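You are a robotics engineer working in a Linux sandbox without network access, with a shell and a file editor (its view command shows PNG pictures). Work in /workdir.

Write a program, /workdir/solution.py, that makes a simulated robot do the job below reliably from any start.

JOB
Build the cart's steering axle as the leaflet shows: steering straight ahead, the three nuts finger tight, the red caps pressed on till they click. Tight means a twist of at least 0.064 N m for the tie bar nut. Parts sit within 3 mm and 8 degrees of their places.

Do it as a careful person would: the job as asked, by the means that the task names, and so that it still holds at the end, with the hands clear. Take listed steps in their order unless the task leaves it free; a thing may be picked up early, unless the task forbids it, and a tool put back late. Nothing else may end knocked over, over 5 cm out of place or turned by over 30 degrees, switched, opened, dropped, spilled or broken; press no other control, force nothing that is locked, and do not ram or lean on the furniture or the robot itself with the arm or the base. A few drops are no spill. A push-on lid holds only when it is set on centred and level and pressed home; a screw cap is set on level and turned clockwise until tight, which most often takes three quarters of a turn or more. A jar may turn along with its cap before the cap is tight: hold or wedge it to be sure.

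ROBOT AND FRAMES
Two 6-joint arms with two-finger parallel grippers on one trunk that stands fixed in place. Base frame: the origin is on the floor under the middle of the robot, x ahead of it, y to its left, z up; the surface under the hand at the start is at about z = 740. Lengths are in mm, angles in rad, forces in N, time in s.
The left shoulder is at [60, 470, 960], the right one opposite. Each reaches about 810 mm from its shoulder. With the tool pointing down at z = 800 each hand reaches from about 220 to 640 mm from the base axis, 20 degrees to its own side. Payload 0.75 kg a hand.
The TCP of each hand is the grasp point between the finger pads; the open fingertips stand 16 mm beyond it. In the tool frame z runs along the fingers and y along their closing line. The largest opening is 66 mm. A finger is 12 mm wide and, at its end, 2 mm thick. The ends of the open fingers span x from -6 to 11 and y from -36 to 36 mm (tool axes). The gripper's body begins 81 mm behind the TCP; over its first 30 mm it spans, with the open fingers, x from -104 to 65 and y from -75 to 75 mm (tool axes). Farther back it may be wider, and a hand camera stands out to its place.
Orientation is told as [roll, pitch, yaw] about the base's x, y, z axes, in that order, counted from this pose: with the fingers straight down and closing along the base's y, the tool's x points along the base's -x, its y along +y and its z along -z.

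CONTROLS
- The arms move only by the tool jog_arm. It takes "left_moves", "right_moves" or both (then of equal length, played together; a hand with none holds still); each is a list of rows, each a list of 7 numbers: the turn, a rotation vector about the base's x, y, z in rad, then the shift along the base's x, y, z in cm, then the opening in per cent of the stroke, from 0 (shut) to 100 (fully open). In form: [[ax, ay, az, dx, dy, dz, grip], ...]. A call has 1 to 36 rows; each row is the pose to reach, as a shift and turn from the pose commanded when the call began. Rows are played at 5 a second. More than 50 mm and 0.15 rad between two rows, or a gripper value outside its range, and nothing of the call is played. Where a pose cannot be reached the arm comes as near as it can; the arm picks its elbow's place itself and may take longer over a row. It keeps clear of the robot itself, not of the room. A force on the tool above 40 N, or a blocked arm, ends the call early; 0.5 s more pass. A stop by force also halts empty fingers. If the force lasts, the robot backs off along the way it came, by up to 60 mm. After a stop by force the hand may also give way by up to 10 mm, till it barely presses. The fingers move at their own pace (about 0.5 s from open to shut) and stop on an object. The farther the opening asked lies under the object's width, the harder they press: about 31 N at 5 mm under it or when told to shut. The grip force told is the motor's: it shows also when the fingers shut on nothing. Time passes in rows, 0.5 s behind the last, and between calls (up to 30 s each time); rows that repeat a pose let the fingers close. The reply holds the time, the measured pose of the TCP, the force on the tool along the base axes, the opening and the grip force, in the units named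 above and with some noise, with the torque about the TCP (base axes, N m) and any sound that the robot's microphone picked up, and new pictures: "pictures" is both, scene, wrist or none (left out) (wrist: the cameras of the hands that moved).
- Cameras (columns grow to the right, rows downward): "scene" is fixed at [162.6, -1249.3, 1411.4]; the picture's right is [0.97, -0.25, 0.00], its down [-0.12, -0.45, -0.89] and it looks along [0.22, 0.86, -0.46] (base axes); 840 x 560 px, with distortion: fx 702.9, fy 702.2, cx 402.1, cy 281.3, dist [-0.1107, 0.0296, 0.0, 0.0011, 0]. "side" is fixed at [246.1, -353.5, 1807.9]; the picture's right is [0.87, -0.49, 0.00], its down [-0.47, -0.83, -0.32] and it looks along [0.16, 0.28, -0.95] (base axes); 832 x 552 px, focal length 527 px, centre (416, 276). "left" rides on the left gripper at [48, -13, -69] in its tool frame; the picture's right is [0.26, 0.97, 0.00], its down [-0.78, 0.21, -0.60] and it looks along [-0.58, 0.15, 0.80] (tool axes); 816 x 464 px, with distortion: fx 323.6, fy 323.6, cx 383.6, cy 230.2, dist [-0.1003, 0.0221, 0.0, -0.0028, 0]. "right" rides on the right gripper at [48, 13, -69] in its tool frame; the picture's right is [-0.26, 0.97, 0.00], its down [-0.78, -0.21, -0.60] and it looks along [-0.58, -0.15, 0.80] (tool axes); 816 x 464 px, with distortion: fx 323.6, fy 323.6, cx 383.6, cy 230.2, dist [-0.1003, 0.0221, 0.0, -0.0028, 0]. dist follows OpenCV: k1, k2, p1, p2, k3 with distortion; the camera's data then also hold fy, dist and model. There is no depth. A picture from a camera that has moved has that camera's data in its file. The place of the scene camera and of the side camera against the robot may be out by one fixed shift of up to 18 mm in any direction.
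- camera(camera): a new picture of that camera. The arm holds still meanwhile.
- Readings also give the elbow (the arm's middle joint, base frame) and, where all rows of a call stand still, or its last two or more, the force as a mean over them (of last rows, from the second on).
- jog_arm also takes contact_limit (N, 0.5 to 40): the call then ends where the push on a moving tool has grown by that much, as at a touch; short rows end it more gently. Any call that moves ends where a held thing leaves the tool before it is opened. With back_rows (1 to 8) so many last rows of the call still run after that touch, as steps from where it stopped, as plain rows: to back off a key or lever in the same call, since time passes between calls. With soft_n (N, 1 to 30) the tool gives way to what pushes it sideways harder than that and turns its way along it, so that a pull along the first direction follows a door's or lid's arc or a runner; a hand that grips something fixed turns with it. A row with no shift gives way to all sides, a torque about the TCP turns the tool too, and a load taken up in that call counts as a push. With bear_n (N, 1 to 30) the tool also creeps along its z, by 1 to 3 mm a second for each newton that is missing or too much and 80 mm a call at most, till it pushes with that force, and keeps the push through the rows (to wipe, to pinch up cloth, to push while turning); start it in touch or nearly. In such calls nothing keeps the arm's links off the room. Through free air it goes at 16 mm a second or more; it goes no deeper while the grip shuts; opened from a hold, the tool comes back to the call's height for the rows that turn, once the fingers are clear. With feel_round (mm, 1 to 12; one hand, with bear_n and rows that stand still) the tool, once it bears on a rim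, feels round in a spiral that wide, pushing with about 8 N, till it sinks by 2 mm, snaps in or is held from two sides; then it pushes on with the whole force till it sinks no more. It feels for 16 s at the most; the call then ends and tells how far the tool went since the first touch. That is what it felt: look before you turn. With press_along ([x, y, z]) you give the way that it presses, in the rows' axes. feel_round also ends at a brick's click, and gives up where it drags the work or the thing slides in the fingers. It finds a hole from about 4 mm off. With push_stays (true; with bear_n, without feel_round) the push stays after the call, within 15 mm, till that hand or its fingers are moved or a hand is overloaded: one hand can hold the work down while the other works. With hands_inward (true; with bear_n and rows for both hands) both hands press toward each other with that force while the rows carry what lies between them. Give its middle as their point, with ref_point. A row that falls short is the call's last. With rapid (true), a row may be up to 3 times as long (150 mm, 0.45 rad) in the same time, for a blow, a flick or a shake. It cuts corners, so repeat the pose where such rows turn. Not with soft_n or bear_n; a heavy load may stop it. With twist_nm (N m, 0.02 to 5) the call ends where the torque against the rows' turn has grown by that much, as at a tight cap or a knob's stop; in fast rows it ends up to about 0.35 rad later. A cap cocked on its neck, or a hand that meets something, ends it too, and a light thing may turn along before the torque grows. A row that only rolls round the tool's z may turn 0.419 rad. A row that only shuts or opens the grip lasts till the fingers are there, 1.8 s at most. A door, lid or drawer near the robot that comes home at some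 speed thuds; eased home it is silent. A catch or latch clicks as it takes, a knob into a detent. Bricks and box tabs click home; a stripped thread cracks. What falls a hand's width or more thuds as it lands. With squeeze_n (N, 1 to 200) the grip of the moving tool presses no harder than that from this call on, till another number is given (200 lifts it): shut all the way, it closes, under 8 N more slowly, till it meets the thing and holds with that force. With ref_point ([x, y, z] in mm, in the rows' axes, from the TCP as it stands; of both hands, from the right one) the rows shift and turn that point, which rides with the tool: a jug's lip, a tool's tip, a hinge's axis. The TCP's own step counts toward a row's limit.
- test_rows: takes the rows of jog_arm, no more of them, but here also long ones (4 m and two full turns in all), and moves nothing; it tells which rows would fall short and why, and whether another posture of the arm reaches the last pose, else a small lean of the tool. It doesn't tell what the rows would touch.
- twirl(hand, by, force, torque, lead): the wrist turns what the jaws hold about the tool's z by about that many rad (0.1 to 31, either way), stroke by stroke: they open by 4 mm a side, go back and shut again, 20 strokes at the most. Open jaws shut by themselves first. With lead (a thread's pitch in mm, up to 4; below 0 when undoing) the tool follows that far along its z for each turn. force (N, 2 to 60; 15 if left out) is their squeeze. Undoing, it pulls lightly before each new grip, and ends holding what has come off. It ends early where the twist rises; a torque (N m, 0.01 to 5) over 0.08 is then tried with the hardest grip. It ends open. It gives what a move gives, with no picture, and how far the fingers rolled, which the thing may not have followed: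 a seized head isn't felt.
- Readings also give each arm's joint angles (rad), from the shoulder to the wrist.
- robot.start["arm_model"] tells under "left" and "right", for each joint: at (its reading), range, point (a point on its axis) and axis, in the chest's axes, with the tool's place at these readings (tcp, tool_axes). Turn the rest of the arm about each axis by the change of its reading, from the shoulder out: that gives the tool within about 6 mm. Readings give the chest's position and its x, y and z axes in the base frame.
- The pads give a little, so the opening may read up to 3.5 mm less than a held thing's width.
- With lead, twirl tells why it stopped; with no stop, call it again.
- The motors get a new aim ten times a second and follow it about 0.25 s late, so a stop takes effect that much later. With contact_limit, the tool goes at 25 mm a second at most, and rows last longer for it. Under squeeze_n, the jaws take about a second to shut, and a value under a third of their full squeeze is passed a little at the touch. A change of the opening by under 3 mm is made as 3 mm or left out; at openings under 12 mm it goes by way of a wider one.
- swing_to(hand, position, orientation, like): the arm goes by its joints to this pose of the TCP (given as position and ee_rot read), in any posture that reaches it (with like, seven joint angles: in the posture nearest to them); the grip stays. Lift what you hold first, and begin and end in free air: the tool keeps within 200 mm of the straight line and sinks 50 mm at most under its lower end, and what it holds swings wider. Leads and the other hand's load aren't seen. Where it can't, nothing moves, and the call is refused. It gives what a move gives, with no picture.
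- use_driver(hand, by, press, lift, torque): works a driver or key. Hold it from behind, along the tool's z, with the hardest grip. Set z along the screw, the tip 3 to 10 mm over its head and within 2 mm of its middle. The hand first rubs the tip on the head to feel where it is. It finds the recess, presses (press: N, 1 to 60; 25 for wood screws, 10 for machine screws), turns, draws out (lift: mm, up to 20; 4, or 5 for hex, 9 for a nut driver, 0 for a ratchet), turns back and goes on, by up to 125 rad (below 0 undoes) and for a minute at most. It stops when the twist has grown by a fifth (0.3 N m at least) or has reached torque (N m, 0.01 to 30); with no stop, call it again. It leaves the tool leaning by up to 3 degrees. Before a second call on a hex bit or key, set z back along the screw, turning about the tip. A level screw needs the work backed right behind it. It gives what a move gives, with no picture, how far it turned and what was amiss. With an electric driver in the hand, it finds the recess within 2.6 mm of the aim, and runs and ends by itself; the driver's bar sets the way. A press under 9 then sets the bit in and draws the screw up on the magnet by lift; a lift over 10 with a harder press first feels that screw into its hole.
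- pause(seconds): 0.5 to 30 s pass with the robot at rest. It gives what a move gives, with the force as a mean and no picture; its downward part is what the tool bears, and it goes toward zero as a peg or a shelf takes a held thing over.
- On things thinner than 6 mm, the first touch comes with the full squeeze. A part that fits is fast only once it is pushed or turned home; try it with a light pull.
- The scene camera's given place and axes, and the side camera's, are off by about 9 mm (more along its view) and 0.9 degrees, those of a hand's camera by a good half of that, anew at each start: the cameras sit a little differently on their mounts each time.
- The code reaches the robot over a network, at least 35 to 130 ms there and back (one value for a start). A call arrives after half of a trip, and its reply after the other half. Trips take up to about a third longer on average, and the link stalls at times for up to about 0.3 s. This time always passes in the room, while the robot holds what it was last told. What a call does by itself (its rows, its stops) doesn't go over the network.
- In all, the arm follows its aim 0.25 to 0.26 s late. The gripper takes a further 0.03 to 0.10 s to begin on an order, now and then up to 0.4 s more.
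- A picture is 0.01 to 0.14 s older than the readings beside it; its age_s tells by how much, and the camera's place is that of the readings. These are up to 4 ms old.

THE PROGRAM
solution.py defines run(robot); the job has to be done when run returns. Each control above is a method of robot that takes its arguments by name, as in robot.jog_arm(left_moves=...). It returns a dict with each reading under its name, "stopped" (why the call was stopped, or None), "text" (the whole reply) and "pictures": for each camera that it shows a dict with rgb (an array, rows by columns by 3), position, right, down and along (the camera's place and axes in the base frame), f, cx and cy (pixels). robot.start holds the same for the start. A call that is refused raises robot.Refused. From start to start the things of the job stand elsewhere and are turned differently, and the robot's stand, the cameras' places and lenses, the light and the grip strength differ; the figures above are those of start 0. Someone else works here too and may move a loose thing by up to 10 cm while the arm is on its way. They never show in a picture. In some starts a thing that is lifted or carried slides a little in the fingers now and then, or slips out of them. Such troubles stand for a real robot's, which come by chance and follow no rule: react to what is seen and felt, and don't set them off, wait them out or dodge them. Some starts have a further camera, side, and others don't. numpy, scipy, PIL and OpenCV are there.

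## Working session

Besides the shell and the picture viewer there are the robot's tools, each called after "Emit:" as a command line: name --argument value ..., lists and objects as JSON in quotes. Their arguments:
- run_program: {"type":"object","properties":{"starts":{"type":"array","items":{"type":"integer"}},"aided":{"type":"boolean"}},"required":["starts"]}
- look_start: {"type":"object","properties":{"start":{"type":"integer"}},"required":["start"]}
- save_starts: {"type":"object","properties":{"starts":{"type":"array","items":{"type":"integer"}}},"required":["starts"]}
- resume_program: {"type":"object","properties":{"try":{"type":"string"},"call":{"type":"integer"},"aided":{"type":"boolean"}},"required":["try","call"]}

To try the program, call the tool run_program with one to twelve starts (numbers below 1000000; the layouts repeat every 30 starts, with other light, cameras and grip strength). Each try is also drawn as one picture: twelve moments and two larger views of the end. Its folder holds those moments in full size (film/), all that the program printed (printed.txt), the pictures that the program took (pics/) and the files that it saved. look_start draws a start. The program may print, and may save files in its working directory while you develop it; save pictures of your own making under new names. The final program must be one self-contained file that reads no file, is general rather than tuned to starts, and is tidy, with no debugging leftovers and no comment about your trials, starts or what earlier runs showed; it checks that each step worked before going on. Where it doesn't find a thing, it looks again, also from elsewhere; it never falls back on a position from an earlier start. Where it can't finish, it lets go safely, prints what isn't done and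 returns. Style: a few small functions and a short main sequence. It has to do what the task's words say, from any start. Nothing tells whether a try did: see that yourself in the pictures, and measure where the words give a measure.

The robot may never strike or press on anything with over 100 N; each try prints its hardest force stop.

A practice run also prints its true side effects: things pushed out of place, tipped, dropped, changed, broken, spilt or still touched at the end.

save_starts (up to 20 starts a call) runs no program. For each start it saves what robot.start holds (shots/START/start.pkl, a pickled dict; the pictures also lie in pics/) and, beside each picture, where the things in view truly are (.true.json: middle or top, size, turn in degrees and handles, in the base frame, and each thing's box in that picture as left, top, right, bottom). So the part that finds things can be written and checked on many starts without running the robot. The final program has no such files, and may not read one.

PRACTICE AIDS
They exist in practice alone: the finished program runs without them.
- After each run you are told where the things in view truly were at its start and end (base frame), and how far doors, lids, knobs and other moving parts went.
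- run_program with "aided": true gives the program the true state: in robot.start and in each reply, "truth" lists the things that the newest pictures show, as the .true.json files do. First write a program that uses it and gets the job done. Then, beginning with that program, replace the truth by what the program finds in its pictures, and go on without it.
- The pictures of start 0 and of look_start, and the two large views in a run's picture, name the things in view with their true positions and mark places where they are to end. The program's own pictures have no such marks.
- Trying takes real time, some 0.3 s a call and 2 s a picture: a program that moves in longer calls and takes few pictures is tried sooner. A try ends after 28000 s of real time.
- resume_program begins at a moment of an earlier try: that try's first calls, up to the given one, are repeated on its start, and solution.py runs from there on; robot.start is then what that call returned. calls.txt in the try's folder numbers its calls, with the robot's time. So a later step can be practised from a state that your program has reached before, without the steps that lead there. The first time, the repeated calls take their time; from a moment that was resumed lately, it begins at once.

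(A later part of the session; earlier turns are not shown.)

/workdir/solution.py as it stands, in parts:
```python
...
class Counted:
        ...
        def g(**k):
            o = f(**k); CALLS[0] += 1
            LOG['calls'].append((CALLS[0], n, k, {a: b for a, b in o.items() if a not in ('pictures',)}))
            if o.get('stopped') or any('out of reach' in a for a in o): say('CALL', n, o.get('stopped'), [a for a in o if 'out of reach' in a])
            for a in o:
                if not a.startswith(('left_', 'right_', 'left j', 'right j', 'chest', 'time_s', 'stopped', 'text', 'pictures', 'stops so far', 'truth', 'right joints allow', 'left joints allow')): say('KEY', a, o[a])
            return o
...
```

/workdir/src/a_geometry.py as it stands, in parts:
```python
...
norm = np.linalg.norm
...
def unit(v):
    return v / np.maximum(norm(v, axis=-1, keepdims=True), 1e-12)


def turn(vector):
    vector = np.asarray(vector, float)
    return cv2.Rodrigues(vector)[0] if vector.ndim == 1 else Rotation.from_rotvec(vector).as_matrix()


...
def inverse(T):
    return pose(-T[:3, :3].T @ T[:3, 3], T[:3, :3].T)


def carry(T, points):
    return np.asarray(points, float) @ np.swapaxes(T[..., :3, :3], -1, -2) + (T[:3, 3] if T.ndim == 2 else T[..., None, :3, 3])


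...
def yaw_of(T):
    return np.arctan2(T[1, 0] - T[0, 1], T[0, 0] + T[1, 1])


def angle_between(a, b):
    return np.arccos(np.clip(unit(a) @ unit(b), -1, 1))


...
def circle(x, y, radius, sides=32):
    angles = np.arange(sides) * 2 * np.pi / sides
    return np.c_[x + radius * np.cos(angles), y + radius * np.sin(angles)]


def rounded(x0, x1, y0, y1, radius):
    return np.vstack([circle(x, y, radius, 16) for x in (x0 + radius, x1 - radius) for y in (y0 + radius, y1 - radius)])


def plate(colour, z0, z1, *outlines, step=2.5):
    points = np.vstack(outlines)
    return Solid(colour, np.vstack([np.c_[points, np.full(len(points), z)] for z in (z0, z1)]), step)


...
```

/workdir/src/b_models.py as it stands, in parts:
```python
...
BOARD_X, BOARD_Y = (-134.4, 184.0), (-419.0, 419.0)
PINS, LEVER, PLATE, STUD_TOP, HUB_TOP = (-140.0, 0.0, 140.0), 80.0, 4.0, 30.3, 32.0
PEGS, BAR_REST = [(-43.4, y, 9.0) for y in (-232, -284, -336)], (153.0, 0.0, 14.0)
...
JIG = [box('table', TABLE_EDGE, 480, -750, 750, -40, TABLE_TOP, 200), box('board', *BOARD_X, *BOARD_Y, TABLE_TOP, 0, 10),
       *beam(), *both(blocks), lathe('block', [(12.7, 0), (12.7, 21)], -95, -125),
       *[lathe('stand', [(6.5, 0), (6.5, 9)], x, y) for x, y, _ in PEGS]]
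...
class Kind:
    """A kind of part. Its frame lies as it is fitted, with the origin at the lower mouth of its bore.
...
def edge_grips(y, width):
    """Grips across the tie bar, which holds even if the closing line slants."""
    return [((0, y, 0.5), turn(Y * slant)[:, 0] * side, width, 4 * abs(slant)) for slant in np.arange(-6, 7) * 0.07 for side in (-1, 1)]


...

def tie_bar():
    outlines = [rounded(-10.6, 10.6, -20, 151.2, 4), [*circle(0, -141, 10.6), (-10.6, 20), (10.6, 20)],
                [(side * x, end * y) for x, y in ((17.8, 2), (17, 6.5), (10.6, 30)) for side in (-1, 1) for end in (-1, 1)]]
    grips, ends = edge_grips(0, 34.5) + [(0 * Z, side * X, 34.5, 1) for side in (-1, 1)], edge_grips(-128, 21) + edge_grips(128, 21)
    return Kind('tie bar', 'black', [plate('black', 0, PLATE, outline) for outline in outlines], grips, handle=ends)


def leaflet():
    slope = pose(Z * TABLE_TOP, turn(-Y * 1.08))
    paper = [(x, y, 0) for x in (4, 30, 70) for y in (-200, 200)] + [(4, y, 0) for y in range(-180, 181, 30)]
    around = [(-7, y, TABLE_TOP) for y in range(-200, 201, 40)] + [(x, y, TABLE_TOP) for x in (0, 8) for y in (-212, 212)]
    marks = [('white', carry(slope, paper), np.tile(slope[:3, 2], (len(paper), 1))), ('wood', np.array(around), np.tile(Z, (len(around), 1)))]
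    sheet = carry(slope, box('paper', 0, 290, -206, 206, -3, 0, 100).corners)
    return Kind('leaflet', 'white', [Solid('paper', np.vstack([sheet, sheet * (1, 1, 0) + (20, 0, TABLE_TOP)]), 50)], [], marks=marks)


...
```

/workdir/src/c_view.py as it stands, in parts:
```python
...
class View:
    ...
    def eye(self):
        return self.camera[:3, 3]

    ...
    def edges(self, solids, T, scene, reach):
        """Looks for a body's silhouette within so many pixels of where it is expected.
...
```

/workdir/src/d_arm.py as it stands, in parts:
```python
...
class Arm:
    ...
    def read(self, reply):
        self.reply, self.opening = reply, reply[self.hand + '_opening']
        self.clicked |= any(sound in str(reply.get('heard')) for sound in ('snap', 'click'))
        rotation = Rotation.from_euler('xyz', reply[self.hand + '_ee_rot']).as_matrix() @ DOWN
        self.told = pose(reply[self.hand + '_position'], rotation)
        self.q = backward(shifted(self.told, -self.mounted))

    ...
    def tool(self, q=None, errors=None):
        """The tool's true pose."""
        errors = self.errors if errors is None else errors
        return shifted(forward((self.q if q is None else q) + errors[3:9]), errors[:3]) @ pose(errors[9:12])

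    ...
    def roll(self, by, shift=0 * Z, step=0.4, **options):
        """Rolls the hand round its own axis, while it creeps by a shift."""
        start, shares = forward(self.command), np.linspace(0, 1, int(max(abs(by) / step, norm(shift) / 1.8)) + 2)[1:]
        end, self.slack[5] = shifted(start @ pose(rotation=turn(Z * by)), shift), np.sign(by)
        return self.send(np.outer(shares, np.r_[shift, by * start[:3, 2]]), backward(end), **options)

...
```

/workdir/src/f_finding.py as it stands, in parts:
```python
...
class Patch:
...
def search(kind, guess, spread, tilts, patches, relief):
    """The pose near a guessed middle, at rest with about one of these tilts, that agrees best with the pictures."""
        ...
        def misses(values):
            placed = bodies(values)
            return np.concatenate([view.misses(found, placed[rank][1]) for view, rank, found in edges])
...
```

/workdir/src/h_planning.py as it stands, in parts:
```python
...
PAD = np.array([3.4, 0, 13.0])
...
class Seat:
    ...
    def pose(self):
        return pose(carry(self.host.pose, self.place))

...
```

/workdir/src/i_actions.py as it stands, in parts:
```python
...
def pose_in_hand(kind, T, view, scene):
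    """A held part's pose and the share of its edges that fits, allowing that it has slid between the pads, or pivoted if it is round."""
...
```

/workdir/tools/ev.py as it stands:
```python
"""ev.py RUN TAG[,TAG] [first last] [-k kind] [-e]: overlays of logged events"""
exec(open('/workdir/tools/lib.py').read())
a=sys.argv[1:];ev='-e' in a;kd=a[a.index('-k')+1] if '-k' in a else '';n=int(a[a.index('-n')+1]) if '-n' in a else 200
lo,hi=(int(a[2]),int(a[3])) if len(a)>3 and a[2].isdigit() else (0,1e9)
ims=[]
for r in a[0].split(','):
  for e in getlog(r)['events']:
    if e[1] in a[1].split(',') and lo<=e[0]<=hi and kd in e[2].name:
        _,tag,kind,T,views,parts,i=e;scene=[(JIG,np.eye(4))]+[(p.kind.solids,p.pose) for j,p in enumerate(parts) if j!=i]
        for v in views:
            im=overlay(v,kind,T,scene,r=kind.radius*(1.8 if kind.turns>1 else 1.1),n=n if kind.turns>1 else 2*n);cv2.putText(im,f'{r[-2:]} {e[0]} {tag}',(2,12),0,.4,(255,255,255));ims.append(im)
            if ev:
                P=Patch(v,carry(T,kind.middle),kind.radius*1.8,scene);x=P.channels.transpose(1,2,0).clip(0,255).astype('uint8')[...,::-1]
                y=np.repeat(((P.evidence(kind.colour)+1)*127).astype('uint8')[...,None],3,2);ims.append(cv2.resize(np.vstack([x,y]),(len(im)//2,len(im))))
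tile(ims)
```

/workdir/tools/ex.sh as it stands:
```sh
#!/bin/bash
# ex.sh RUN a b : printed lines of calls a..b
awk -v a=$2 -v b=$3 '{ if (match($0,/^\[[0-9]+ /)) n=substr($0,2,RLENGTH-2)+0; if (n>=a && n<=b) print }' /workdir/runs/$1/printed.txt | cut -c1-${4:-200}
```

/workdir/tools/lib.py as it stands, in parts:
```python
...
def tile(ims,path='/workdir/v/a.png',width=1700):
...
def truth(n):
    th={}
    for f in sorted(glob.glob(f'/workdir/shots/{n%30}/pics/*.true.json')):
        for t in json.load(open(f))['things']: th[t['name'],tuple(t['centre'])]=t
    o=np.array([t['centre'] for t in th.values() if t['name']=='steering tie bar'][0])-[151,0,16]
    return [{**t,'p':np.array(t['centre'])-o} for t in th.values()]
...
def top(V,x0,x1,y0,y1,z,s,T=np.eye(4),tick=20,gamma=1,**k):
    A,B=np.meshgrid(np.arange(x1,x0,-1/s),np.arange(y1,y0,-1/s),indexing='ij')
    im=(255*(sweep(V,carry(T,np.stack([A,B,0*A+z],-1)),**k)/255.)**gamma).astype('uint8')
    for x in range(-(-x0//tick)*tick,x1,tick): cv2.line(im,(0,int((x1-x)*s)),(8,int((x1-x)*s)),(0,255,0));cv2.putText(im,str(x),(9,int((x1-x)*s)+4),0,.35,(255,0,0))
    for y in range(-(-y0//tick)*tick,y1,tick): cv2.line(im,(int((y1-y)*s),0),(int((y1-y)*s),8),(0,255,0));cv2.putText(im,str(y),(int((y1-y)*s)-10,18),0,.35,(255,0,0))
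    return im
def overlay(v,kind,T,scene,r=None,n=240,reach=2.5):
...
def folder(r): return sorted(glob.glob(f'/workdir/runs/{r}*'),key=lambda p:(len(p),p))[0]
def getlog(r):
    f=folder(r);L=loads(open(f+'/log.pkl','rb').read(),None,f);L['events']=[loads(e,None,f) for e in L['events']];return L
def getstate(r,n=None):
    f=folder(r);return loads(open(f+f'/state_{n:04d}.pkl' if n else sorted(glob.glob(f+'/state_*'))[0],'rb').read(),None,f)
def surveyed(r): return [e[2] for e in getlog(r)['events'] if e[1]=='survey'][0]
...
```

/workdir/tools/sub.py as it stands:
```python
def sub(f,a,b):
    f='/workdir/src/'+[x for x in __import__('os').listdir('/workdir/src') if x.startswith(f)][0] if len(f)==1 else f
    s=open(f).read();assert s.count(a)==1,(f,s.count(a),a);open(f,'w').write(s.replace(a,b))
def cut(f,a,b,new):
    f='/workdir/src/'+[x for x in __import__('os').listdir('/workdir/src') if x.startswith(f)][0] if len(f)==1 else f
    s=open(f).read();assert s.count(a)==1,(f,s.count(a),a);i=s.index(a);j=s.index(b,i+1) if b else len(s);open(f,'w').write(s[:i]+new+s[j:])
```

View /workdir/v/a.png

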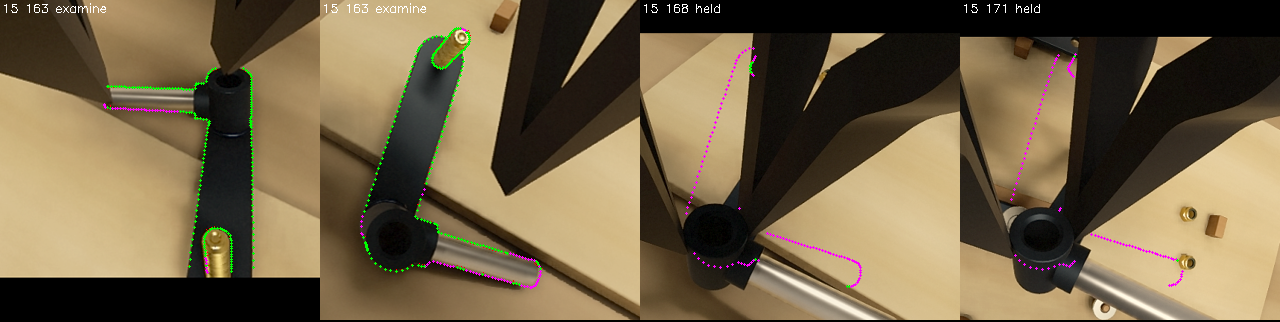

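```bash
cd /workdir; for f in runs/02[67]_*/printed.txt; do awk -v f=$(basename $(dirname $f)) '/MARK/{k=$4" "$5} /in hand/{ if ($5+0<0.3) print f, k, $1, $5, $6}' $f; done
```

```text
026_start16 spacer  [329 0.0 14.7
026_start22 red cap [188 0.09 21.0
026_start22 red cap [211 0.14 21.0
026_start22 nut  [777 0.27 14.0
026_start26 red cap [212 0.25 20.6
026_start4 red cap [306 0.18 20.7
026_start4 washer  [643 0.25 20.1
026_start4 washer  [650 0.29 20.1
026_start4 washer  [652 0.19 20.1
026_start4 nut  [958 0.23 12.3
026_start7 red cap [244 0.27 20.0
026_start9 left knuckle [208 0.24 21.8
026_start9 left knuckle [210 0.21 21.4
027_start15 right knuckle [168 0.06 21.1
027_start15 right knuckle [171 0.04 20.9
027_start15 right knuckle [204 0.14 21.6
027_start15 right knuckle [206 0.28 21.6
027_start15 right knuckle [210 0.1 21.1
027_start15 right knuckle [214 0.25 21.1
027_start16 spacer  [325 0.0 14.7
027_start20 red cap [410 0.27 20.7
027_start20 red cap [533 0.14 20.9
027_start20 red cap [624 0.16 20.2
027_start29 spacer  [382 0.29 14.8
027_start3 red cap [389 0.09 19.8
027_start3 red cap [431 0.24 20.0
027_start9 left knuckle [211 0.24 21.1
027_start9 left knuckle [213 0.23 21.1
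027_start9 drawbar pin [1043 0.22 18.6
```

```bash
cd /workdir; for s in 18 23 21; do echo == $s; grep "identify" runs/027_start$s/printed.txt | grep "nut\|collar" | cut -c1-110 | head -24; python3 - <<E
exec(open('/workdir/tools/lib.py').read())
b=getstate('027_start$s');print('leaflet',b.parts[0].pose[:3,3],np.degrees(yaw_of(b.parts[0].pose)))
print([(t['name'][-6:],t['p'].round()) for t in truth($s) if 'nut' in t['name'] or 'collar' in t['name']])
E
done
```

```text
== 18
[35 113s] identify thrust collar [ 54. 202.] [ 54. 198.   4.] 0.91 0
[35 113s] identify thrust collar [-90. -44.] [-86. -47.   4.] 0.86 0
[35 113s] identify thrust collar [-24. 436.] [-24. 428.  -2.] 0.89 39
[35 113s] identify nut [  78. -278.] [  76. -279.    4.] 0.71 0
[35 113s] identify nut [ 138. -236.] [ 142. -240.    4.] 0.71 180
[35 113s] identify nut [402. 340.] [403. 335.  -6.] 0.76 90
[87 243s] identify thrust collar [-30. 436.] [-27. 438.  -8.] 0.9 0
leaflet [263.42  87.64   1.41] -2.2160086292964793
[('collar', array([-88., -47.,   4.])), ('collar', array([ 52., 198.,   4.])), ('collar', array([-26., 428.,  -1.])), ('ar nut', array([ -86., -435.,   -8.]))]
== 23
[41 161s] identify thrust collar [-84.  -8.] [-84.  -6.   4.] 0.57 0
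[41 161s] identify thrust collar [ 48. 400.] [ 43. 403.   4.] 0.81 0
[41 161s] identify thrust collar [222.  34.] [231.  32.   1.] 0.12 73
[41 161s] identify thrust collar [-180.  400.] [-187.  392.    0.] 0.06 90
[41 161s] identify thrust collar [ 78. 226.] [ 79. 220.   4.] 0.9 0
[41 161s] identify nut [ 174. -230.] [ 177. -234.    4.] 0.49 180
[41 161s] identify nut [144. -68.] [142. -38.  22.] -0.63 0
[41 161s] identify nut [144. 124.] [142.  92.  22.] 0.0 0
[41 161s] identify nut [  60. -464.] [  56. -465.   -8.] 0.3 180
[41 161s] identify nut [144.  46.] [169.  67.  22.] -0.35 0
[41 161s] identify nut [ -30. -476.] [ -33. -478.   -8.] 0.35 180
[41 161s] identify nut [144.  76.] [172.  88.   4.] -0.17 0
[41 161s] identify nut [414. 286.] [420. 271.  -8.] 0.4 180
leaflet [231.94  54.68   1.41] 1.3830160957886322
[('collar', array([ 78., 220.,   4.])), ('collar', array([-85.,  -7.,   4.])), ('collar', array([ 42., 403.,   4.])), ('ar nut', array([ 175., -234.,    4.]))]
== 21
[47 179s] identify thrust collar [ 54. 238.] [ 55. 236.   4.] 0.84 0
[47 179s] identify thrust collar [84. 76.] [83. 75.  4.] 0.85 0
[47 179s] identify thrust collar [ 228. -104.] [ 228. -110.   -8.] 0.72 0
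[47 179s] identify nut [ -78. -338.] [ -76. -341.    4.] 0.14 0
[47 179s] identify nut [  12. -476.] [  12. -478.   -8.] 0.22 0
[47 179s] identify nut [-138.  232.] [-102.  247.    4.] -0.01 0
[47 179s] identify nut [-138.  190.] [-135.  223.    4.] 0.0 0
[47 179s] identify nut [ -42. -224.] [ -79. -214.    4.] -0.11 0
[47 179s] identify nut [144. -80.] [ 136. -108.   18.] -0.25 0
[47 179s] identify nut [ -90. -470.] [ -91. -470.   -8.] 0.53 180
[47 179s] identify nut [-138. -152.] [-146. -118.   -8.] 0.0 0
leaflet [292.04  69.42   1.41] -14.965910998678673
[('collar', array([81., 75.,  4.])), ('collar', array([ 53., 236.,   4.])), ('collar', array([ 45., 415.,   4.])), ('ar nut', array([  10., -478.,   -8.]))]
```

```bash
cd /workdir; python3 - <<E
exec(open('/workdir/tools/lib.py').read())
P=[]
for n in range(30):
    T=truth(n)
    for t in T:
        if 'leaflet' in t['name'] or 'sheet' in t['name'] or 'instr' in t['name']: print(n,t['name'],t['p'].round(),t.get('yaw'),end=' | ')
        else: P.append((t['name'],*t['p']))
print()
import collections
by=collections.defaultdict(list)
for p in P: by[p[0]].append(p[1:])
for k,v in by.items(): v=np.array(v);print(k,len(v),v.min(0).round(),v.max(0).round())
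for r in sorted(glob.glob('runs/02[67]_*')):
    b=getstate(os.path.basename(r));print(r[-12:],b.parts[0].pose[:2,3].round(),np.degrees(yaw_of(b.parts[0].pose)).round(),end='; ')
E
```

```text
left steering knuckle 30 [-129.  226.   16.] [174. 353.  16.]
right steering knuckle 30 [-133. -484.    4.] [ 217. -216.   17.]
steering yoke 30 [ -83. -482.    4.] [ 147. -382.   16.]
steering tie bar 30 [151.   0.  16.] [151.   0.  16.]
thrust collar 90 [-152.  -47.   -8.] [188. 441.   4.]
link spacer 90 [-171.  -17.   -7.] [172. 463.   5.]
tie bar washer 90 [ -45. -336.   10.] [ -45. -232.   10.]
drawbar pin 30 [-152. -297.   10.] [73. 59. 22.]
tie bar nut 30 [-155. -492.   -8.] [ 179. -234.    4.]
kingpin cap 30 [-183.  -76.   -5.] [200. 336.   7.]
s/026_start1 [ 259. -128.] 6.0; /026_start13 [255. -58.] -6.0; /026_start16 [ 274. -100.] 1.0; /026_start22 [ 228. -123.] -1.0; /026_start26 [264. -78.] -2.0; s/026_start3 [270. -42.] 1.0; s/026_start4 [ 283. -111.] 15.0; s/026_start5 [266.  56.] 4.0; s/026_start7 [251. -20.] 5.0; s/026_start9 [215. -96.] -0.0; /027_start11 [285. -10.] -4.0; /027_start15 [297.   7.] 1.0; /027_start16 [ 272. -114.] 1.0; /027_start18 [263.  88.] -2.0; s/027_start2 [ 268. -138.] 10.0; /027_start20 [266.  65.] 12.0; /027_start21 [292.  69.] -15.0; /027_start23 [232.  55.] 1.0; /027_start24 [272. 110.] -5.0; /027_start29 [251.  82.] -3.0; s/027_start3 [270. -35.] 0.0; s/027_start9 [215. -96.] -0.0; 
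```

```bash
cd /workdir; cat > /tmp/lf.py <<'E'
exec(open('/workdir/tools/lib.py').read())
ims=[]
for r in sys.argv[1:]:
    V=surveyed(r);b=getstate(r);s=0.75
    im=top(V,150,480,-400,400,-12,s,tick=100,q=30)
    T=b.parts[0].pose
    pts=carry(T,np.array([[0,-206,-12],[0,206,-12],[140,206,-12],[140,-206,-12.]]))
    cv2.polylines(im,[np.array([[(400-p[1])*s,(480-p[0])*s] for p in pts]).astype(int)],True,(0,0,255))
    cv2.putText(im,r,(200,40),0,.5,(255,0,0));ims.append(im)
tile(ims,width=1850)
E
timeout 500 python3 /tmp/lf.py 027_start21 027_start18 027_start23 027_start20 026_start4 027_start2 027_start15 027_start11 026_start1
```

```text
(no output)
```

View /workdir/v/a.png

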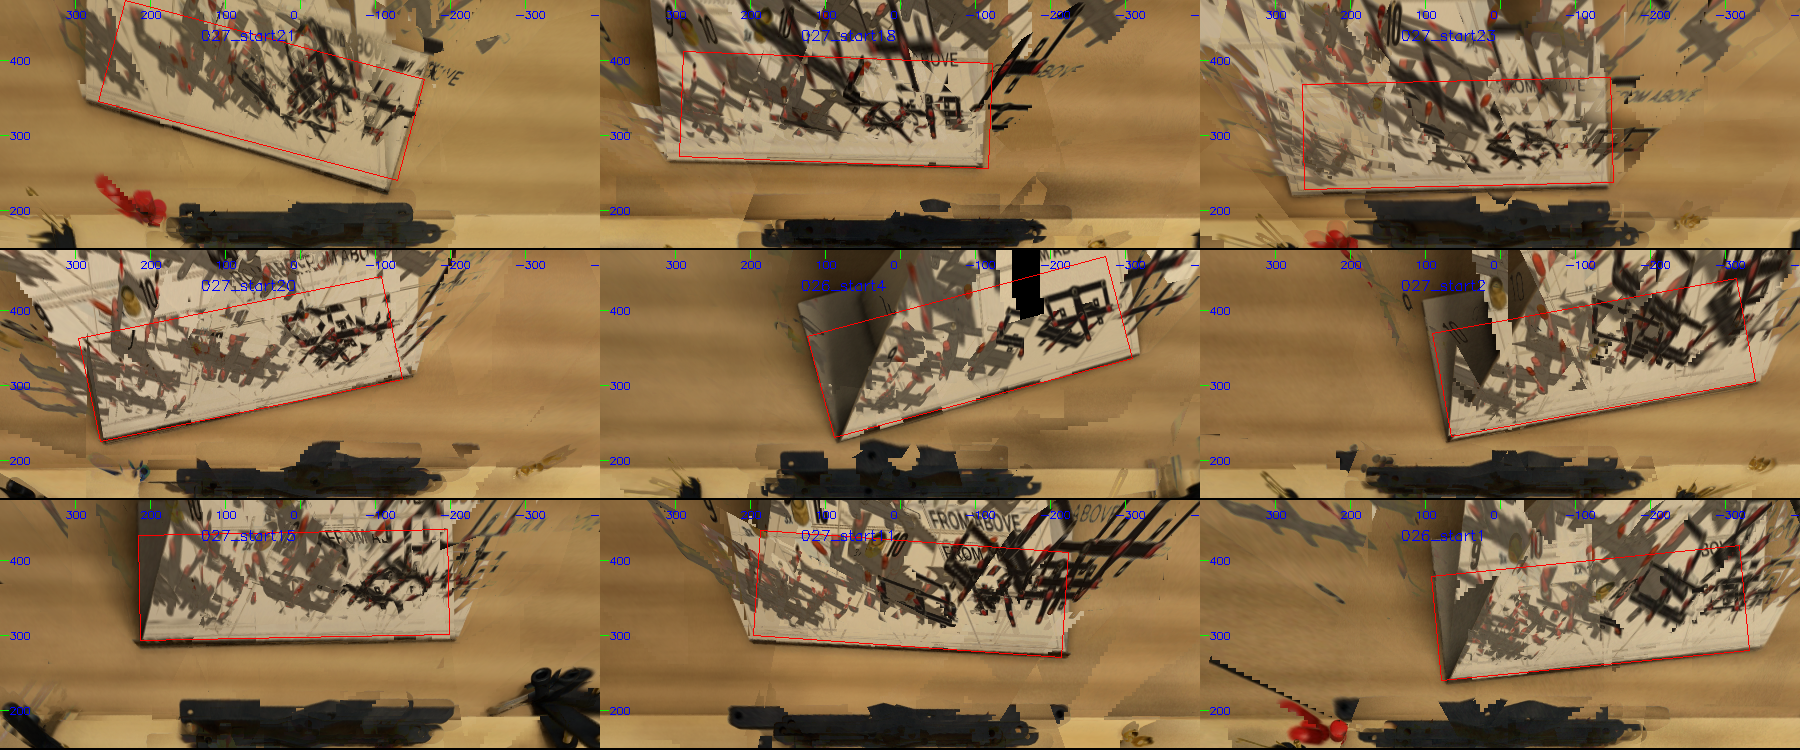

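```bash
cd /workdir; tools/ex.sh 027_start11 57 135 130 | grep -v "track\|at grasp" | cut -d' ' -f1,3- | head -48; python3 tools/ev.py 027_start11 held 57 130 -n 160
```

```text
[57 seat thrust collar 0.37 0.57 [-0.23  0.   -0.73]
[57 MARK thrust collar
[60 examine thrust collar 0.91 [ 31.73 419.61   5.09] moved [-0.42 -0.02  1.1 ] tilt 6
[60 plan left 1.4 True [ 0.   0.  24.7] tilt 4
[65 gripped [-0.04  0.56  0.06  0.05 -0.    0.26] 23.2 of 24.6
[66 in hand 0.61 23.2 [-0.01 -0.14  1.09] [ 0.35 -3.57 -0.05]
[68 in hand 0.68 23.2 [-0.1  -0.18  0.11] [-0.06 -1.49  0.01]
[72 lined up [0. 0.] [-0.24  0.1  52.25 -0.68 -0.54 -0.05]
[73 threading [ 1.03 -0.27 50.54 -0.88 -0.74  0.19] rise 50 [0.0, 0.8, 0.7]
[75 in hand 0.69 23.2 [0.08 0.07 0.37] [-0.16 -0.43 -0.01]
[79 lined up [-1.25 -1.25] [-1.4  -0.81 53.31 -0.87 -0.79 -0.05]
[80 threading [ 0.13  0.6  46.18 -0.75 -0.43  0.06] rise 50 [1.0, -1.9, 3.5]
[82 in hand 0.68 23.2 [-0.15 -0.02  0.  ] [-0.26 -0.14  0.01]
[86 lined up [ 0.5  -2.25] [ 0.46 -3.49 55.99 -1.76 -1.24 -0.06]
[87 threading [-0.67  1.61 45.23 -0.43 -0.31  0.22] rise 50 [2.3, -3.1, 1.6]
[89 in hand 0.65 23.0 [-0.18  0.1  -0.33] [-0.02 -1.32  0.  ]
[92 lined up [2.25 1.  ] [ 2.98  1.03 53.25 -2.1  -1.79  0.17]
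[93 threading [-1.03  5.95 48.52 -0.71 -0.61 -0.37] rise 50 [-3.4, 4.6, 5.2]
[95 in hand 0.73 23.0 [-0.11  0.39 -0.03] [ 0.14 -1.77 -0.04]
[98 lined up [ 1.75 -1.5 ] [ 1.74 -1.73 52.36 -3.57 -2.89 -0.3 ]
[99 threading [-5.19  8.11 47.95 -1.   -0.86 -0.07] rise 50 [4.7, -6.8, 8.4]
[101 in hand 0.78 23.0 [-0.23 -0.14 -0.7 ] [-0.16  1.55  0.03]
[105 lined up [-2.5  0.5] [-2.93 -1.56 60.62 -1.96 -1.51 -0.19]
[106 threading [-5.29  1.55 48.92 -0.88 -0.5  -0.3 ] rise 50 [3.1, -6.5, 12.2]
Trying as the thrust collar does not go on its pin.
[112 set down [-1.2   2.   -0.88  0.35  0.31 -0.22]
[115 examine thrust collar 0.63 [-73.76 161.75   4.06] moved [-0.69 -0.13  0.9 ] tilt 0
[115 MARK thrust collar
[117 examine thrust collar 0.49 [-73.44 161.53   3.93] moved [ 0.32 -0.22 -0.13] tilt 0
[117 plan left 1.5 True [-0.  -0.  24.7] tilt 7
[121 gripped [ 0.09  0.76 -1.14 -0.04  0.25 -0.12] 23.0 of 24.6
[122 in hand 0.59 23.0 [0.23 0.4  0.2 ] [-0.24 -1.71  0.01]
[124 in hand 0.78 23.0 [-0.02 -0.53 -1.18] [ 0.57  1.99 -0.05]
[128 lined up [0. 0.] [ 0.93 -0.46 54.22 -0.08 -0.05 -0.06]
[129 threading [ 0.39  0.07 42.51 -0.04 -0.16  0.11] rise 50 [1.2, -1.5, 1.9]
[130 down 0 [ 0.24  0.1  26.51 -0.04 -0.17  0.16] [0.5, -0.8, 1.3]
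[131 down 0 [ 0.4   0.27  9.9   0.11 -0.25  0.33] [1.2, 0.8, 1.9]
[132 down 0 [ 0.65 -0.14  0.9   0.   -0.29  0.24] [-1.4, 2.4, 11.8]
[135 seat thrust collar 0.35 0.81 [-0.19  0.25  0.95]
[135 MARK thrust collar
```

View /workdir/v/a.png

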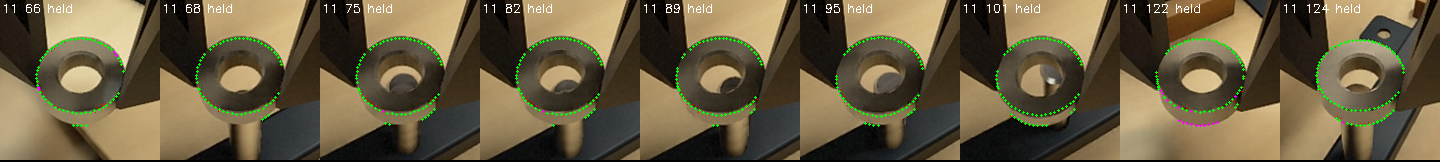

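```bash
cd /workdir; cat > /tmp/th.py <<'E'
import glob,re,collections,numpy as np
rows=collections.defaultdict(list)
for f in sorted(glob.glob('runs/02[67]_*/printed.txt')):
    if re.search('start(3|20)/',f): continue
    L=open(f).read().split('\n');kind='';n=0
    for i,l in enumerate(L):
        if 'MARK' in l: kind=l.split('MARK ')[1];n=0
        if 'lined up' in l: aside=np.array(re.search(r'up \[(.*?)\]',l)[1].split(),float)
        if 'threading' in l:
            m=re.search(r'threading \[(.*?)\] rise (\S+) \[(.*?)\]',l);g=np.array(m[1].split(),float);F=np.array(m[3].split(','),float)
            nxt=[x for x in L[i+1:i+4] if 'in hand' not in x or kind!='washer']
            acc=not any(w in ' '.join(L[i+1:i+7]).split('MARK')[0] for w in('lined up','does not go'))
            n+=1
            rows[kind].append((g[2]-float(m[2]),np.hypot(*g[:2]),np.hypot(*(g[:2]-aside)),F[2],acc,n,f[5:16]+l[:5]))
for k,v in rows.items():
    if k=='nut': continue
    z=np.array([r[0] for r in v]);print(k,len(v),'accepted',sum(r[4] for r in v),'by offer',np.bincount([r[5] for r in v if r[4]])[1:],'hist',np.histogram(z,[-20,-8,-6,-5,-4.2,-3,-2,-1,0,1,2,4,20])[0])
    print('   rejected deep:',[(round(r[0],1),round(r[1],1),round(r[2],1),r[3]) for r in v if not r[4] and r[0]<-2.5])
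E
python3 /tmp/th.py | sed 's/np.float64//g'
```

```text
thrust collar 104 accepted 56 by offer [41 11  2  0  1  1] hist [11 33  9  4  6  8 11  8 10  4  0  0]
   rejected deep: [((-2.6), (3.9), (4.9), (4.7)), ((-3.8), (1.2), (2.2), (5.0)), ((-3.9), (0.7), (2.0), (7.9)), ((-3.0), (0.6), (2.3), (5.0)), ((-2.8), (0.7), (2.7), (5.9)), ((-2.6), (0.4), (2.6), (5.2)), ((-2.6), (0.6), (2.7), (3.9)), ((-2.6), (0.5), (2.6), (5.2)), ((-3.0), (1.5), (1.9), (6.5)), ((-3.8), (0.6), (2.3), (3.5)), ((-4.8), (1.7), (4.0), (1.6)), ((-3.5), (1.0), (1.0), (6.2)), ((-2.8), (2.4), (2.0), (8.4)), ((-3.3), (0.5), (1.6), (1.6))]
yoke 30 accepted 18 by offer [13  4  1] hist [1 9 4 4 1 1 3 4 3 0 0 0]
   rejected deep: [((-2.8), (1.5), (1.5), (2.7)), ((-3.8), (0.9), (0.9), (-2.6))]
right knuckle 22 accepted 19 by offer [17  1  1] hist [ 3 10  4  2  1  0  0  0  0  0  1  1]
   rejected deep: [((-4.0), (0.3), (0.3), (7.6))]
left knuckle 26 accepted 18 by offer [16  0  0  1  0  1] hist [3 9 4 2 2 1 1 0 4 0 0 0]
   rejected deep: [((-3.0), (1.1), (1.6), (-0.7)), ((-3.5), (0.9), (0.9), (-0.7))]
red cap 91 accepted 54 by offer [38  9  3  1  2  1] hist [ 5 31 10  8 14 11  4  8  0  0  0  0]
   rejected deep: [((-2.8), (1.2), (1.2), (3.1)), ((-3.2), (0.8), (0.8), (7.6)), ((-3.9), (0.5), (0.5), (2.6)), ((-3.3), (2.1), (0.9), (5.0)), ((-4.2), (1.7), (2.3), (5.8)), ((-2.6), (1.0), (1.0), (6.1)), ((-3.0), (0.1), (0.1), (10.1)), ((-2.6), (2.1), (1.0), (10.4)), ((-3.0), (1.0), (1.0), (6.7)), ((-3.5), (1.9), (1.9), (7.7)), ((-3.1), (0.5), (0.5), (2.0)), ((-2.6), (1.2), (2.5), (7.2)), ((-3.6), (1.2), (2.4), (1.8)), ((-3.4), (0.4), (0.4), (2.0)), ((-3.8), (0.3), (1.6), (2.9)), ((-3.4), (1.3), (2.3), (2.3)), ((-3.5), (0.6), (2.4), (1.8)), ((-3.7), (0.4), (3.0), (3.6))]
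spacer 72 accepted 54 by offer [43  8  1  1  0  1] hist [13 27  7  7  4  2  1  7  2  2  0  0]
   rejected deep: [((-4.2), (3.1), (3.1), (1.8)), ((-4.2), (0.4), (0.5), (1.8)), ((-3.9), (0.3), (0.3), (1.5)), ((-3.8), (0.3), (0.3), (7.3))]
tie bar 30 accepted 19 by offer [14  2  1  1  1] hist [5 9 3 2 1 1 0 1 1 1 5 1]
   rejected deep: [((-3.2), (2.6), (2.6), (1.2)), ((-2.6), (2.0), (2.3), (1.2))]
washer 79 accepted 54 by offer [35 15  2  2] hist [ 8 33  7  9  3  5  5  7  2  0  0  0]
   rejected deep: [((-3.2), (3.0), (3.0), (7.4)), ((-3.4), (2.2), (2.2), (1.3)), ((-7.0), (0.8), (0.8), (0.8)), ((-4.8), (1.3), (1.3), (6.0)), ((-4.6), (1.2), (0.3), (1.9)), ((-4.4), (0.7), (0.7), (0.4)), ((-3.0), (1.0), (1.0), (1.0)), ((-2.5), (1.0), (1.8), (7.7)), ((-4.5), (0.7), (0.7), (1.7)), ((-4.7), (1.5), (1.5), (1.8)), ((-2.8), (2.6), (2.5), (7.9))]
drawbar pin 15 accepted 11 by offer [7 4] hist [2 8 0 1 1 0 0 2 1 0 0 0]
   rejected deep: [((-3.4), (1.6), (1.6), (1.6))]
```

```bash
cd /workdir; cat > /tmp/ts.py <<'E'
import glob,re,numpy as np
for f in sorted(glob.glob('runs/02[67]_*/printed.txt')):
    t=open(f).read();R=[(int(m[1]),float(m[2])) for m in re.finditer(r'\[(\d+) \d+s\] track [a-z ]+ (\d\.\d+) ',t)]
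    s=np.array([r[1] for r in R]);w=np.array([s[i:i+8].max() for i in range(len(s)-7)])
    print(f[5:16].strip('/'),'built' if 'is built' in t else 'FAIL',round(np.median(s),2),'min8',w.min(),'at',R[w.argmin()][0],end=' | ')
E
python3 /tmp/ts.py; cat tools/sub.py; cat tools/hooks.py | head -70
```

```text
026_start1 built 0.52 min8 0.36 at 995 | 026_start13 built 0.5 min8 0.44 at 852 | 026_start16 FAIL 0.47 min8 0.1 at 687 | 026_start22 built 0.52 min8 0.43 at 582 | 026_start26 built 0.5 min8 0.41 at 822 | 026_start3 FAIL 0.59 min8 0.5 at 496 | 026_start4 built 0.5 min8 0.41 at 864 | 026_start5 built 0.54 min8 0.48 at 750 | 026_start7 built 0.5 min8 0.45 at 237 | 026_start9 FAIL 0.52 min8 0.49 at 487 | 027_start11 FAIL 0.38 min8 0.25 at 1049 | 027_start15 FAIL 0.54 min8 0.5 at 830 | 027_start16 built 0.52 min8 0.45 at 356 | 027_start18 FAIL 0.5 min8 0.36 at 475 | 027_start2 built 0.51 min8 0.45 at 830 | 027_start20 FAIL 0.62 min8 0.05 at 457 | 027_start21 FAIL 0.54 min8 0.66 at 85 | 027_start23 FAIL 0.48 min8 0.49 at 523 | 027_start24 FAIL 0.51 min8 0.45 at 532 | 027_start29 built 0.52 min8 0.42 at 773 | 027_start3 FAIL 0.16 min8 0.11 at 756 | 027_start9 built 0.52 min8 0.36 at 894 | def sub(f,a,b):
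    f='/workdir/src/'+[x for x in __import__('os').listdir('/workdir/src') if x.startswith(f)][0] if len(f)==1 else f
    s=open(f).read();assert s.count(a)==1,(f,s.count(a),a);open(f,'w').write(s.replace(a,b))
def cut(f,a,b,new):
    f='/workdir/src/'+[x for x in __import__('os').listdir('/workdir/src') if x.startswith(f)][0] if len(f)==1 else f
    s=open(f).read();assert s.count(a)==1,(f,s.count(a),a);i=s.index(a);j=s.index(b,i+1) if b else len(s);open(f,'w').write(s[:i]+new+s[j:])

# ================= development hooks =================
import pickle as _pk, io as _io, base64 as _b64, zlib as _zl, time as _tm, traceback as _tb
np.set_printoptions(precision=2, suppress=True, linewidth=200)
LOG = dict(views=[], calls=[], events=[])
CALLS = [CALL0]
class Counted:
    def __init__(s, r): s._r = r; s.start = r.start; s.Refused = r.Refused
    def __getattr__(s, n):
        f = getattr(s._r, n)
        def g(**k):
            o = f(**k); CALLS[0] += 1
            LOG['calls'].append((CALLS[0], n, k, {a: b for a, b in o.items() if a not in ('pictures',)}))
            if o.get('stopped') or any('out of reach' in a for a in o): say('CALL', n, o.get('stopped'), [a for a in o if 'out of reach' in a])
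            for a in o:
                if not a.startswith(('left_', 'right_', 'left j', 'right j', 'chest', 'time_s', 'stopped', 'text', 'pictures', 'stops so far', 'truth', 'right joints allow', 'left joints allow')): say('KEY', a, o[a])
            return o
        return g
def say(*a): print(f'[{CALLS[0]} {LOG["calls"][-1][3]["time_s"] if LOG["calls"] else 0:.0f}s]', *a, flush=True)
_look0 = Arm.look
def _look(s):
    v = _look0(s); v.call, v.hand = CALLS[0], s.hand; LOG['views'].append(dumps(v)); return v
Arm.look = _look
KINDS = {k.name: k for k in list(globals().values()) if isinstance(k, Kind)}
def _new(name): return object.__new__(globals()[name])
class _P(_pk.Pickler):
    def __init__(s, f, light): super().__init__(f); s.light = light
    def persistent_id(s, o):
        if o is _new: return ('new',)
        if isinstance(o, Kind): return ('kind', o.name)
        if isinstance(o, Counted): return ('robot',)
        if isinstance(o, View): return ('view', {k: v for k, v in o.__dict__.items() if k not in ('rgb', 'smooth', 'linear', 'fingers')})
    def reducer_override(s, o):
        for c, drop in ((Arm, ('robot', 'reply')), (Part, ()), (Seat, ()), (Bench, ('views',))):
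            if isinstance(o, c): return _new, (c.__name__,), {k: v for k, v in o.__dict__.items() if k not in drop}
        return NotImplemented
Part.seat = None
Part.fast = False
def nut_truth(arm): return [(t['name'][-6:], t['centre'], t['yaw'], t['tilt']) for t in arm.reply.get('truth', []) if 'nut' in t['name'] and t['centre'][2] > 790]
Arm.lead = -SAG
Arm.clicked = False
Arm.shunned = ()
Arm.aims = []
def dumps(o):
    f = _io.BytesIO(); _P(f, True).dump(o); return f.getvalue()
def loads(b, robot=None, folder=None):
    class U(_pk.Unpickler):
        def persistent_load(s, p):
            if p[0] == 'kind': return KINDS[p[1]]
            if p[0] == 'robot': return robot
            if p[0] == 'new': return _new
            o = object.__new__(dict(view=View, arm=Arm, part=Part, bench=Bench)[p[0]]); o.__dict__.update(p[1])
            if p[0] == 'arm':
                o.robot, o.load = robot, None
                if robot: o.read(robot.start)
            if p[0] == 'bench':
                o.views = []; o.beam = Part(BEAM, np.eye(4)); o.lost = np.zeros(3)
                for a, i in zip(o.arms, o.load): a.load = None if i is None else o.parts[i]
            if p[0] == 'view':
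                o.signals = {}; o.fingers = [(FINGERS[side], o.tool @ pose(Y * side * o.opening / 2)) for side in FINGERS]
                o.__class__ = LazyView; o.folder = folder
            return o
    o = U(_io.BytesIO(b)).load()
    if isinstance(o, Bench):
        o.views = []
        for a in o.arms:
            a.robot = robot
            if robot: a.read(robot.start)
    return o
class LazyView(View):
```

```bash
cd /workdir
python3 - <<'E'
exec(open('/workdir/tools/sub.py').read())
cut('b','def tie_bar():','def leaflet','''def tie_bar():
    """Two shanks and two cheeks round the middle hole, which is lined with small wedges."""
    cheek = [(x, end * y) for x, y in ((17.8, 2), (17, 6.5), (10.6, 30), (6, 30)) for end in (-1, 1)]
    outlines = [[*rounded(-10.6, 10.6, 20, 151.2, 4), (-10.6, 6), (10.6, 6)], [*circle(0, -141, 10.6), (-10.6, -6), (10.6, -6)], cheek, np.negative(cheek)]
    wedges = [np.vstack([np.roll(circle(0, 0, radius, 8), shift, 0)[:2] for radius in (HOLE, 9.5)]) for shift in range(8)]
    solids = [plate('black', 0, PLATE, outline) for outline in outlines] + [plate('black', 0, PLATE, wedge, step=1) for wedge in wedges]
    grips, ends = edge_grips(0, 34.5) + [(0 * Z, side * X, 34.5, 1) for side in (-1, 1)], edge_grips(-128, 21) + edge_grips(128, 21)
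    return Kind('tie bar', 'black', solids, grips, handle=ends)


''')
sub('b',"PINS, LEVER, PLATE, STUD_TOP, HUB_TOP = (-140.0, 0.0, 140.0), 80.0, 4.0, 30.3, 32.0","PINS, LEVER, PLATE, STUD_TOP, HUB_TOP, HOLE = (-140.0, 0.0, 140.0), 80.0, 4.0, 30.3, 32.0, 4.9")
E
cat > /tmp/hb.py <<'E'
exec(open('/workdir/tools/lib.py').read())
ims=[];A=[]
for r in ['027_start11','027_start2','026_start1','026_start13','026_start5','027_start24']:
  for e in getlog(r)['events']:
    if e[1]=='examine' and e[2].name=='tie bar' and len(e[4])==2:
        _,tag,kind,T,views,parts,i=e;scene=[(JIG,np.eye(4))]+[(p.kind.solids,p.pose) for j,p in enumerate(parts) if j!=i]
        v=views[1];ims.append(overlay(v,kind,T,scene,r=36,n=280,reach=4))
        ed=v.edges(kind.solids[4:],T,scene+[(kind.solids,T)],5);m=v.misses(ed,T)*norm(v.eye-T[:3,3])/323;o=ed[0][ed[3]]
        M=np.c_[unit(o[:,:2]),np.ones(len(o))];print(r,len(ed[0]),len(m),np.linalg.lstsq(M,m,rcond=None)[0])
tile(ims)
E
python3 /tmp/hb.py
```

```text
027_start11 36 20 [ 1.44  0.07 -1.01]
027_start2 37 16 [ 1.16 -0.01 -0.93]
026_start1 35 11 [0.09 0.73 0.04]
026_start13 37 19 [ 1.29  0.52 -0.88]
026_start5 30 6 [ 1.58  0.85 -1.35]
027_start24 34 24 [ 0.71  0.82 -0.44]
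```

View /workdir/v/a.png

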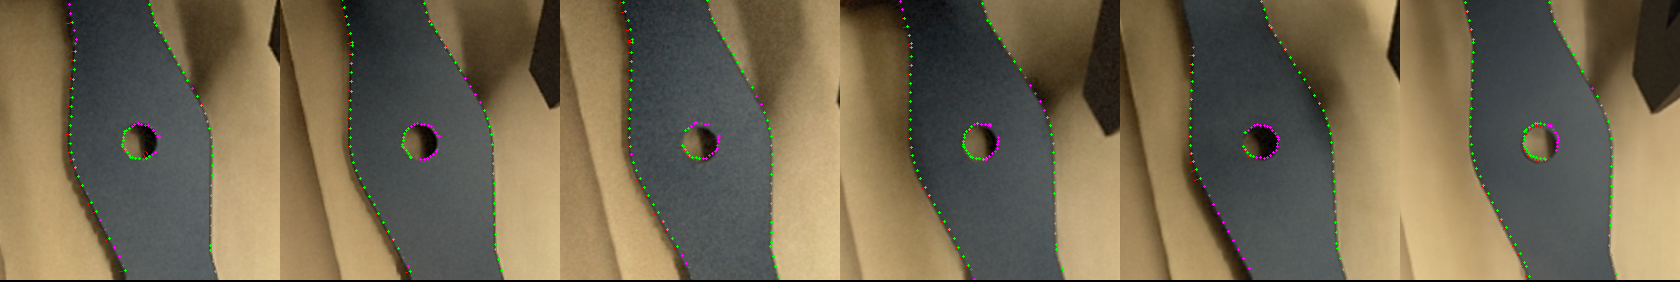

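```bash
cd /workdir; cat > tools/held.py <<'E'
"""held.py kindword RUN... : replays the in-hand fits from the first prior of each grasp; errors against the truth"""
exec(open('/workdir/tools/lib.py').read())
import re
word=sys.argv[1];NAME={'tie bar':'tie bar','left knuckle':'left steering','right knuckle':'right steering','yoke':'yoke'}
E=[]
for r in sys.argv[2:]:
    L=getlog(r);txt=open(folder(r)+'/printed.txt').read();calls={c[0]:c[3] for c in L['calls']}
    o=np.array([t['centre'] for c in L['calls'][:40] for t in c[3].get('truth',[]) if 'tie bar'==t['name'][-7:]][0])-[153,0,16]
    grips=[int(m) for m in re.findall(r'\[(\d+) \d+s\] gripped',txt)];last=None;out=[]
    for e in L['events']:
        if e[1]!='held' or word not in e[2].name: continue
        n,tag,kind,T,views,parts,i=e;v=views[0];scene=[(JIG,np.eye(4))]+[(p.kind.solids,p.pose) for j,p in enumerate(parts) if j!=i]
        g=max(x for x in grips if x<=n);old=inverse(v.tool)@T
        if g!=last:
            m=re.search(rf'\[{n} \d+s\] in hand \S+ \S+ \[(.*?)\] \[(.*?)\]',txt);s,w=(np.array(x.split(),float) for x in m.groups())
            D=pose(PAD+s)@pose(rotation=turn(np.radians(w)))@pose(-PAD);held=inverse(D)@old;first=held;k=0
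        last=g;k+=1
        if k>3: continue
        N,share=pose_in_hand(kind,v.tool@held,v,scene);held=inverse(v.tool)@N
        t=[t for t in calls[n].get('truth',[]) if NAME[kind.name] in t['name'] and 'washer' not in t['name'] and 'nut' not in t['name']]
        if t:
            c=np.array(t[0]['centre'])-o;er=[carry(x,kind.middle)-c for x in (v.tool@first,T,N)];ti=[np.degrees(angle_between(x[:3,2],Z))-t[0]['tilt'] for x in (v.tool@first,T,N)]
            E.append([norm(x) for x in er]+[abs(x) for x in ti])
            if max(E[-1][:3])>3.5 or share<.3 or max(E[-1][3:])>5: print(r[2:],n,k,round(share,2),'prior',er[0].round(1),'old',er[1].round(1),'new',er[2].round(1),'tilt',np.round(ti))
E=np.array(E);print(len(E),'mean',E.mean(0),'p90',np.percentile(E,90,0))
E
R=$(ls runs | grep "02[67]_" | grep -v "start3$\|start20\|start21"); timeout 550 python3 tools/held.py tie $R
```

```text
6_start5 410 1 0.57 prior [-2.2 -1.4  0.4] old [-1.3 -1.  -3.3] new [-1.2 -1.2 -2.9] tilt [0. 2. 2.]
6_start5 412 2 0.6 prior [-2.5 -2.2  0.1] old [-1.3 -1.4 -3.3] new [-1.3 -1.4 -2.9] tilt [-0. -2. -2.]
7_start11 455 1 0.43 prior [ 2.   0.5 -0.1] old [1.1 4.9 2.4] new [0.6 1.6 4.3] tilt [-0. -0.  1.]
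7_start11 457 2 0.62 prior [ 2.6 -0.2 -0.5] old [0.5 4.1 5.4] new [0.6 2.9 4.2] tilt [1. 2. 2.]
7_start11 464 3 0.62 prior [2.9 0.1 0.2] old [0.5 4.1 6.2] new [0.6 3.7 5.3] tilt [ 1.  0. -1.]
7_start23 471 1 0.45 prior [ 1.9 -0.3  0.9] old [0.9 0.8 4.5] new [0.8 0.6 4.4] tilt [0. 1. 1.]
7_start23 473 2 0.44 prior [ 2.5 -1.   2.1] old [0.9 0.8 5.9] new [0.9 0.8 5.8] tilt [ 0. -0. -0.]
43 mean [1.57 2.21 2.06 0.34 0.6  0.54] p90 [2.69 4.51 4.33 0.53 1.34 1.21]
```

```bash
cd /workdir; cat > /tmp/hb2.py <<'E'
exec(open('/workdir/tools/lib.py').read())
import re
ims=[]
for r,n0 in [('027_start11',455),('027_start23',471),('026_start5',410)]:
    L=getlog(r);txt=open(folder(r)+'/printed.txt').read()
    e=[e for e in L['events'] if e[1]=='held' and e[0]==n0][0]
    n,tag,kind,T,views,parts,i=e;v=views[0];scene=[(JIG,np.eye(4))]+[(p.kind.solids,p.pose) for j,p in enumerate(parts) if j!=i]
    m=re.search(rf'\[{n} \d+s\] in hand \S+ \S+ \[(.*?)\] \[(.*?)\]',txt);s,w=(np.array(x.split(),float) for x in m.groups())
    D=pose(PAD+s)@pose(rotation=turn(np.radians(w)))@pose(-PAD);P=v.tool@inverse(D)@inverse(v.tool)@T
    ims+=[overlay(v,kind,P,scene,r=55,n=540,reach=8)]
    c=[c[3] for c in L['calls'] if c[0] in(n0-1,n0)]
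    print([[(t['centre'],t['yaw'],t['tilt']) for t in x['truth'] if t['name']=='steering tie bar'] for x in c])
tile(ims)
E
python3 /tmp/hb2.py
```

```text
[[([566.0, -34.0, 768.0], -91.0, 0)], [([564.0, -35.0, 798.0], -91.0, 1)]]
[[([530.0, 0.0, 768.0], -90.0, 0)], [([527.0, -3.0, 795.0], -90.0, 1)]]
[[([533.0, -49.0, 768.0], -90.0, 0)], [([530.0, -52.0, 797.0], -90.0, 1)]]
```

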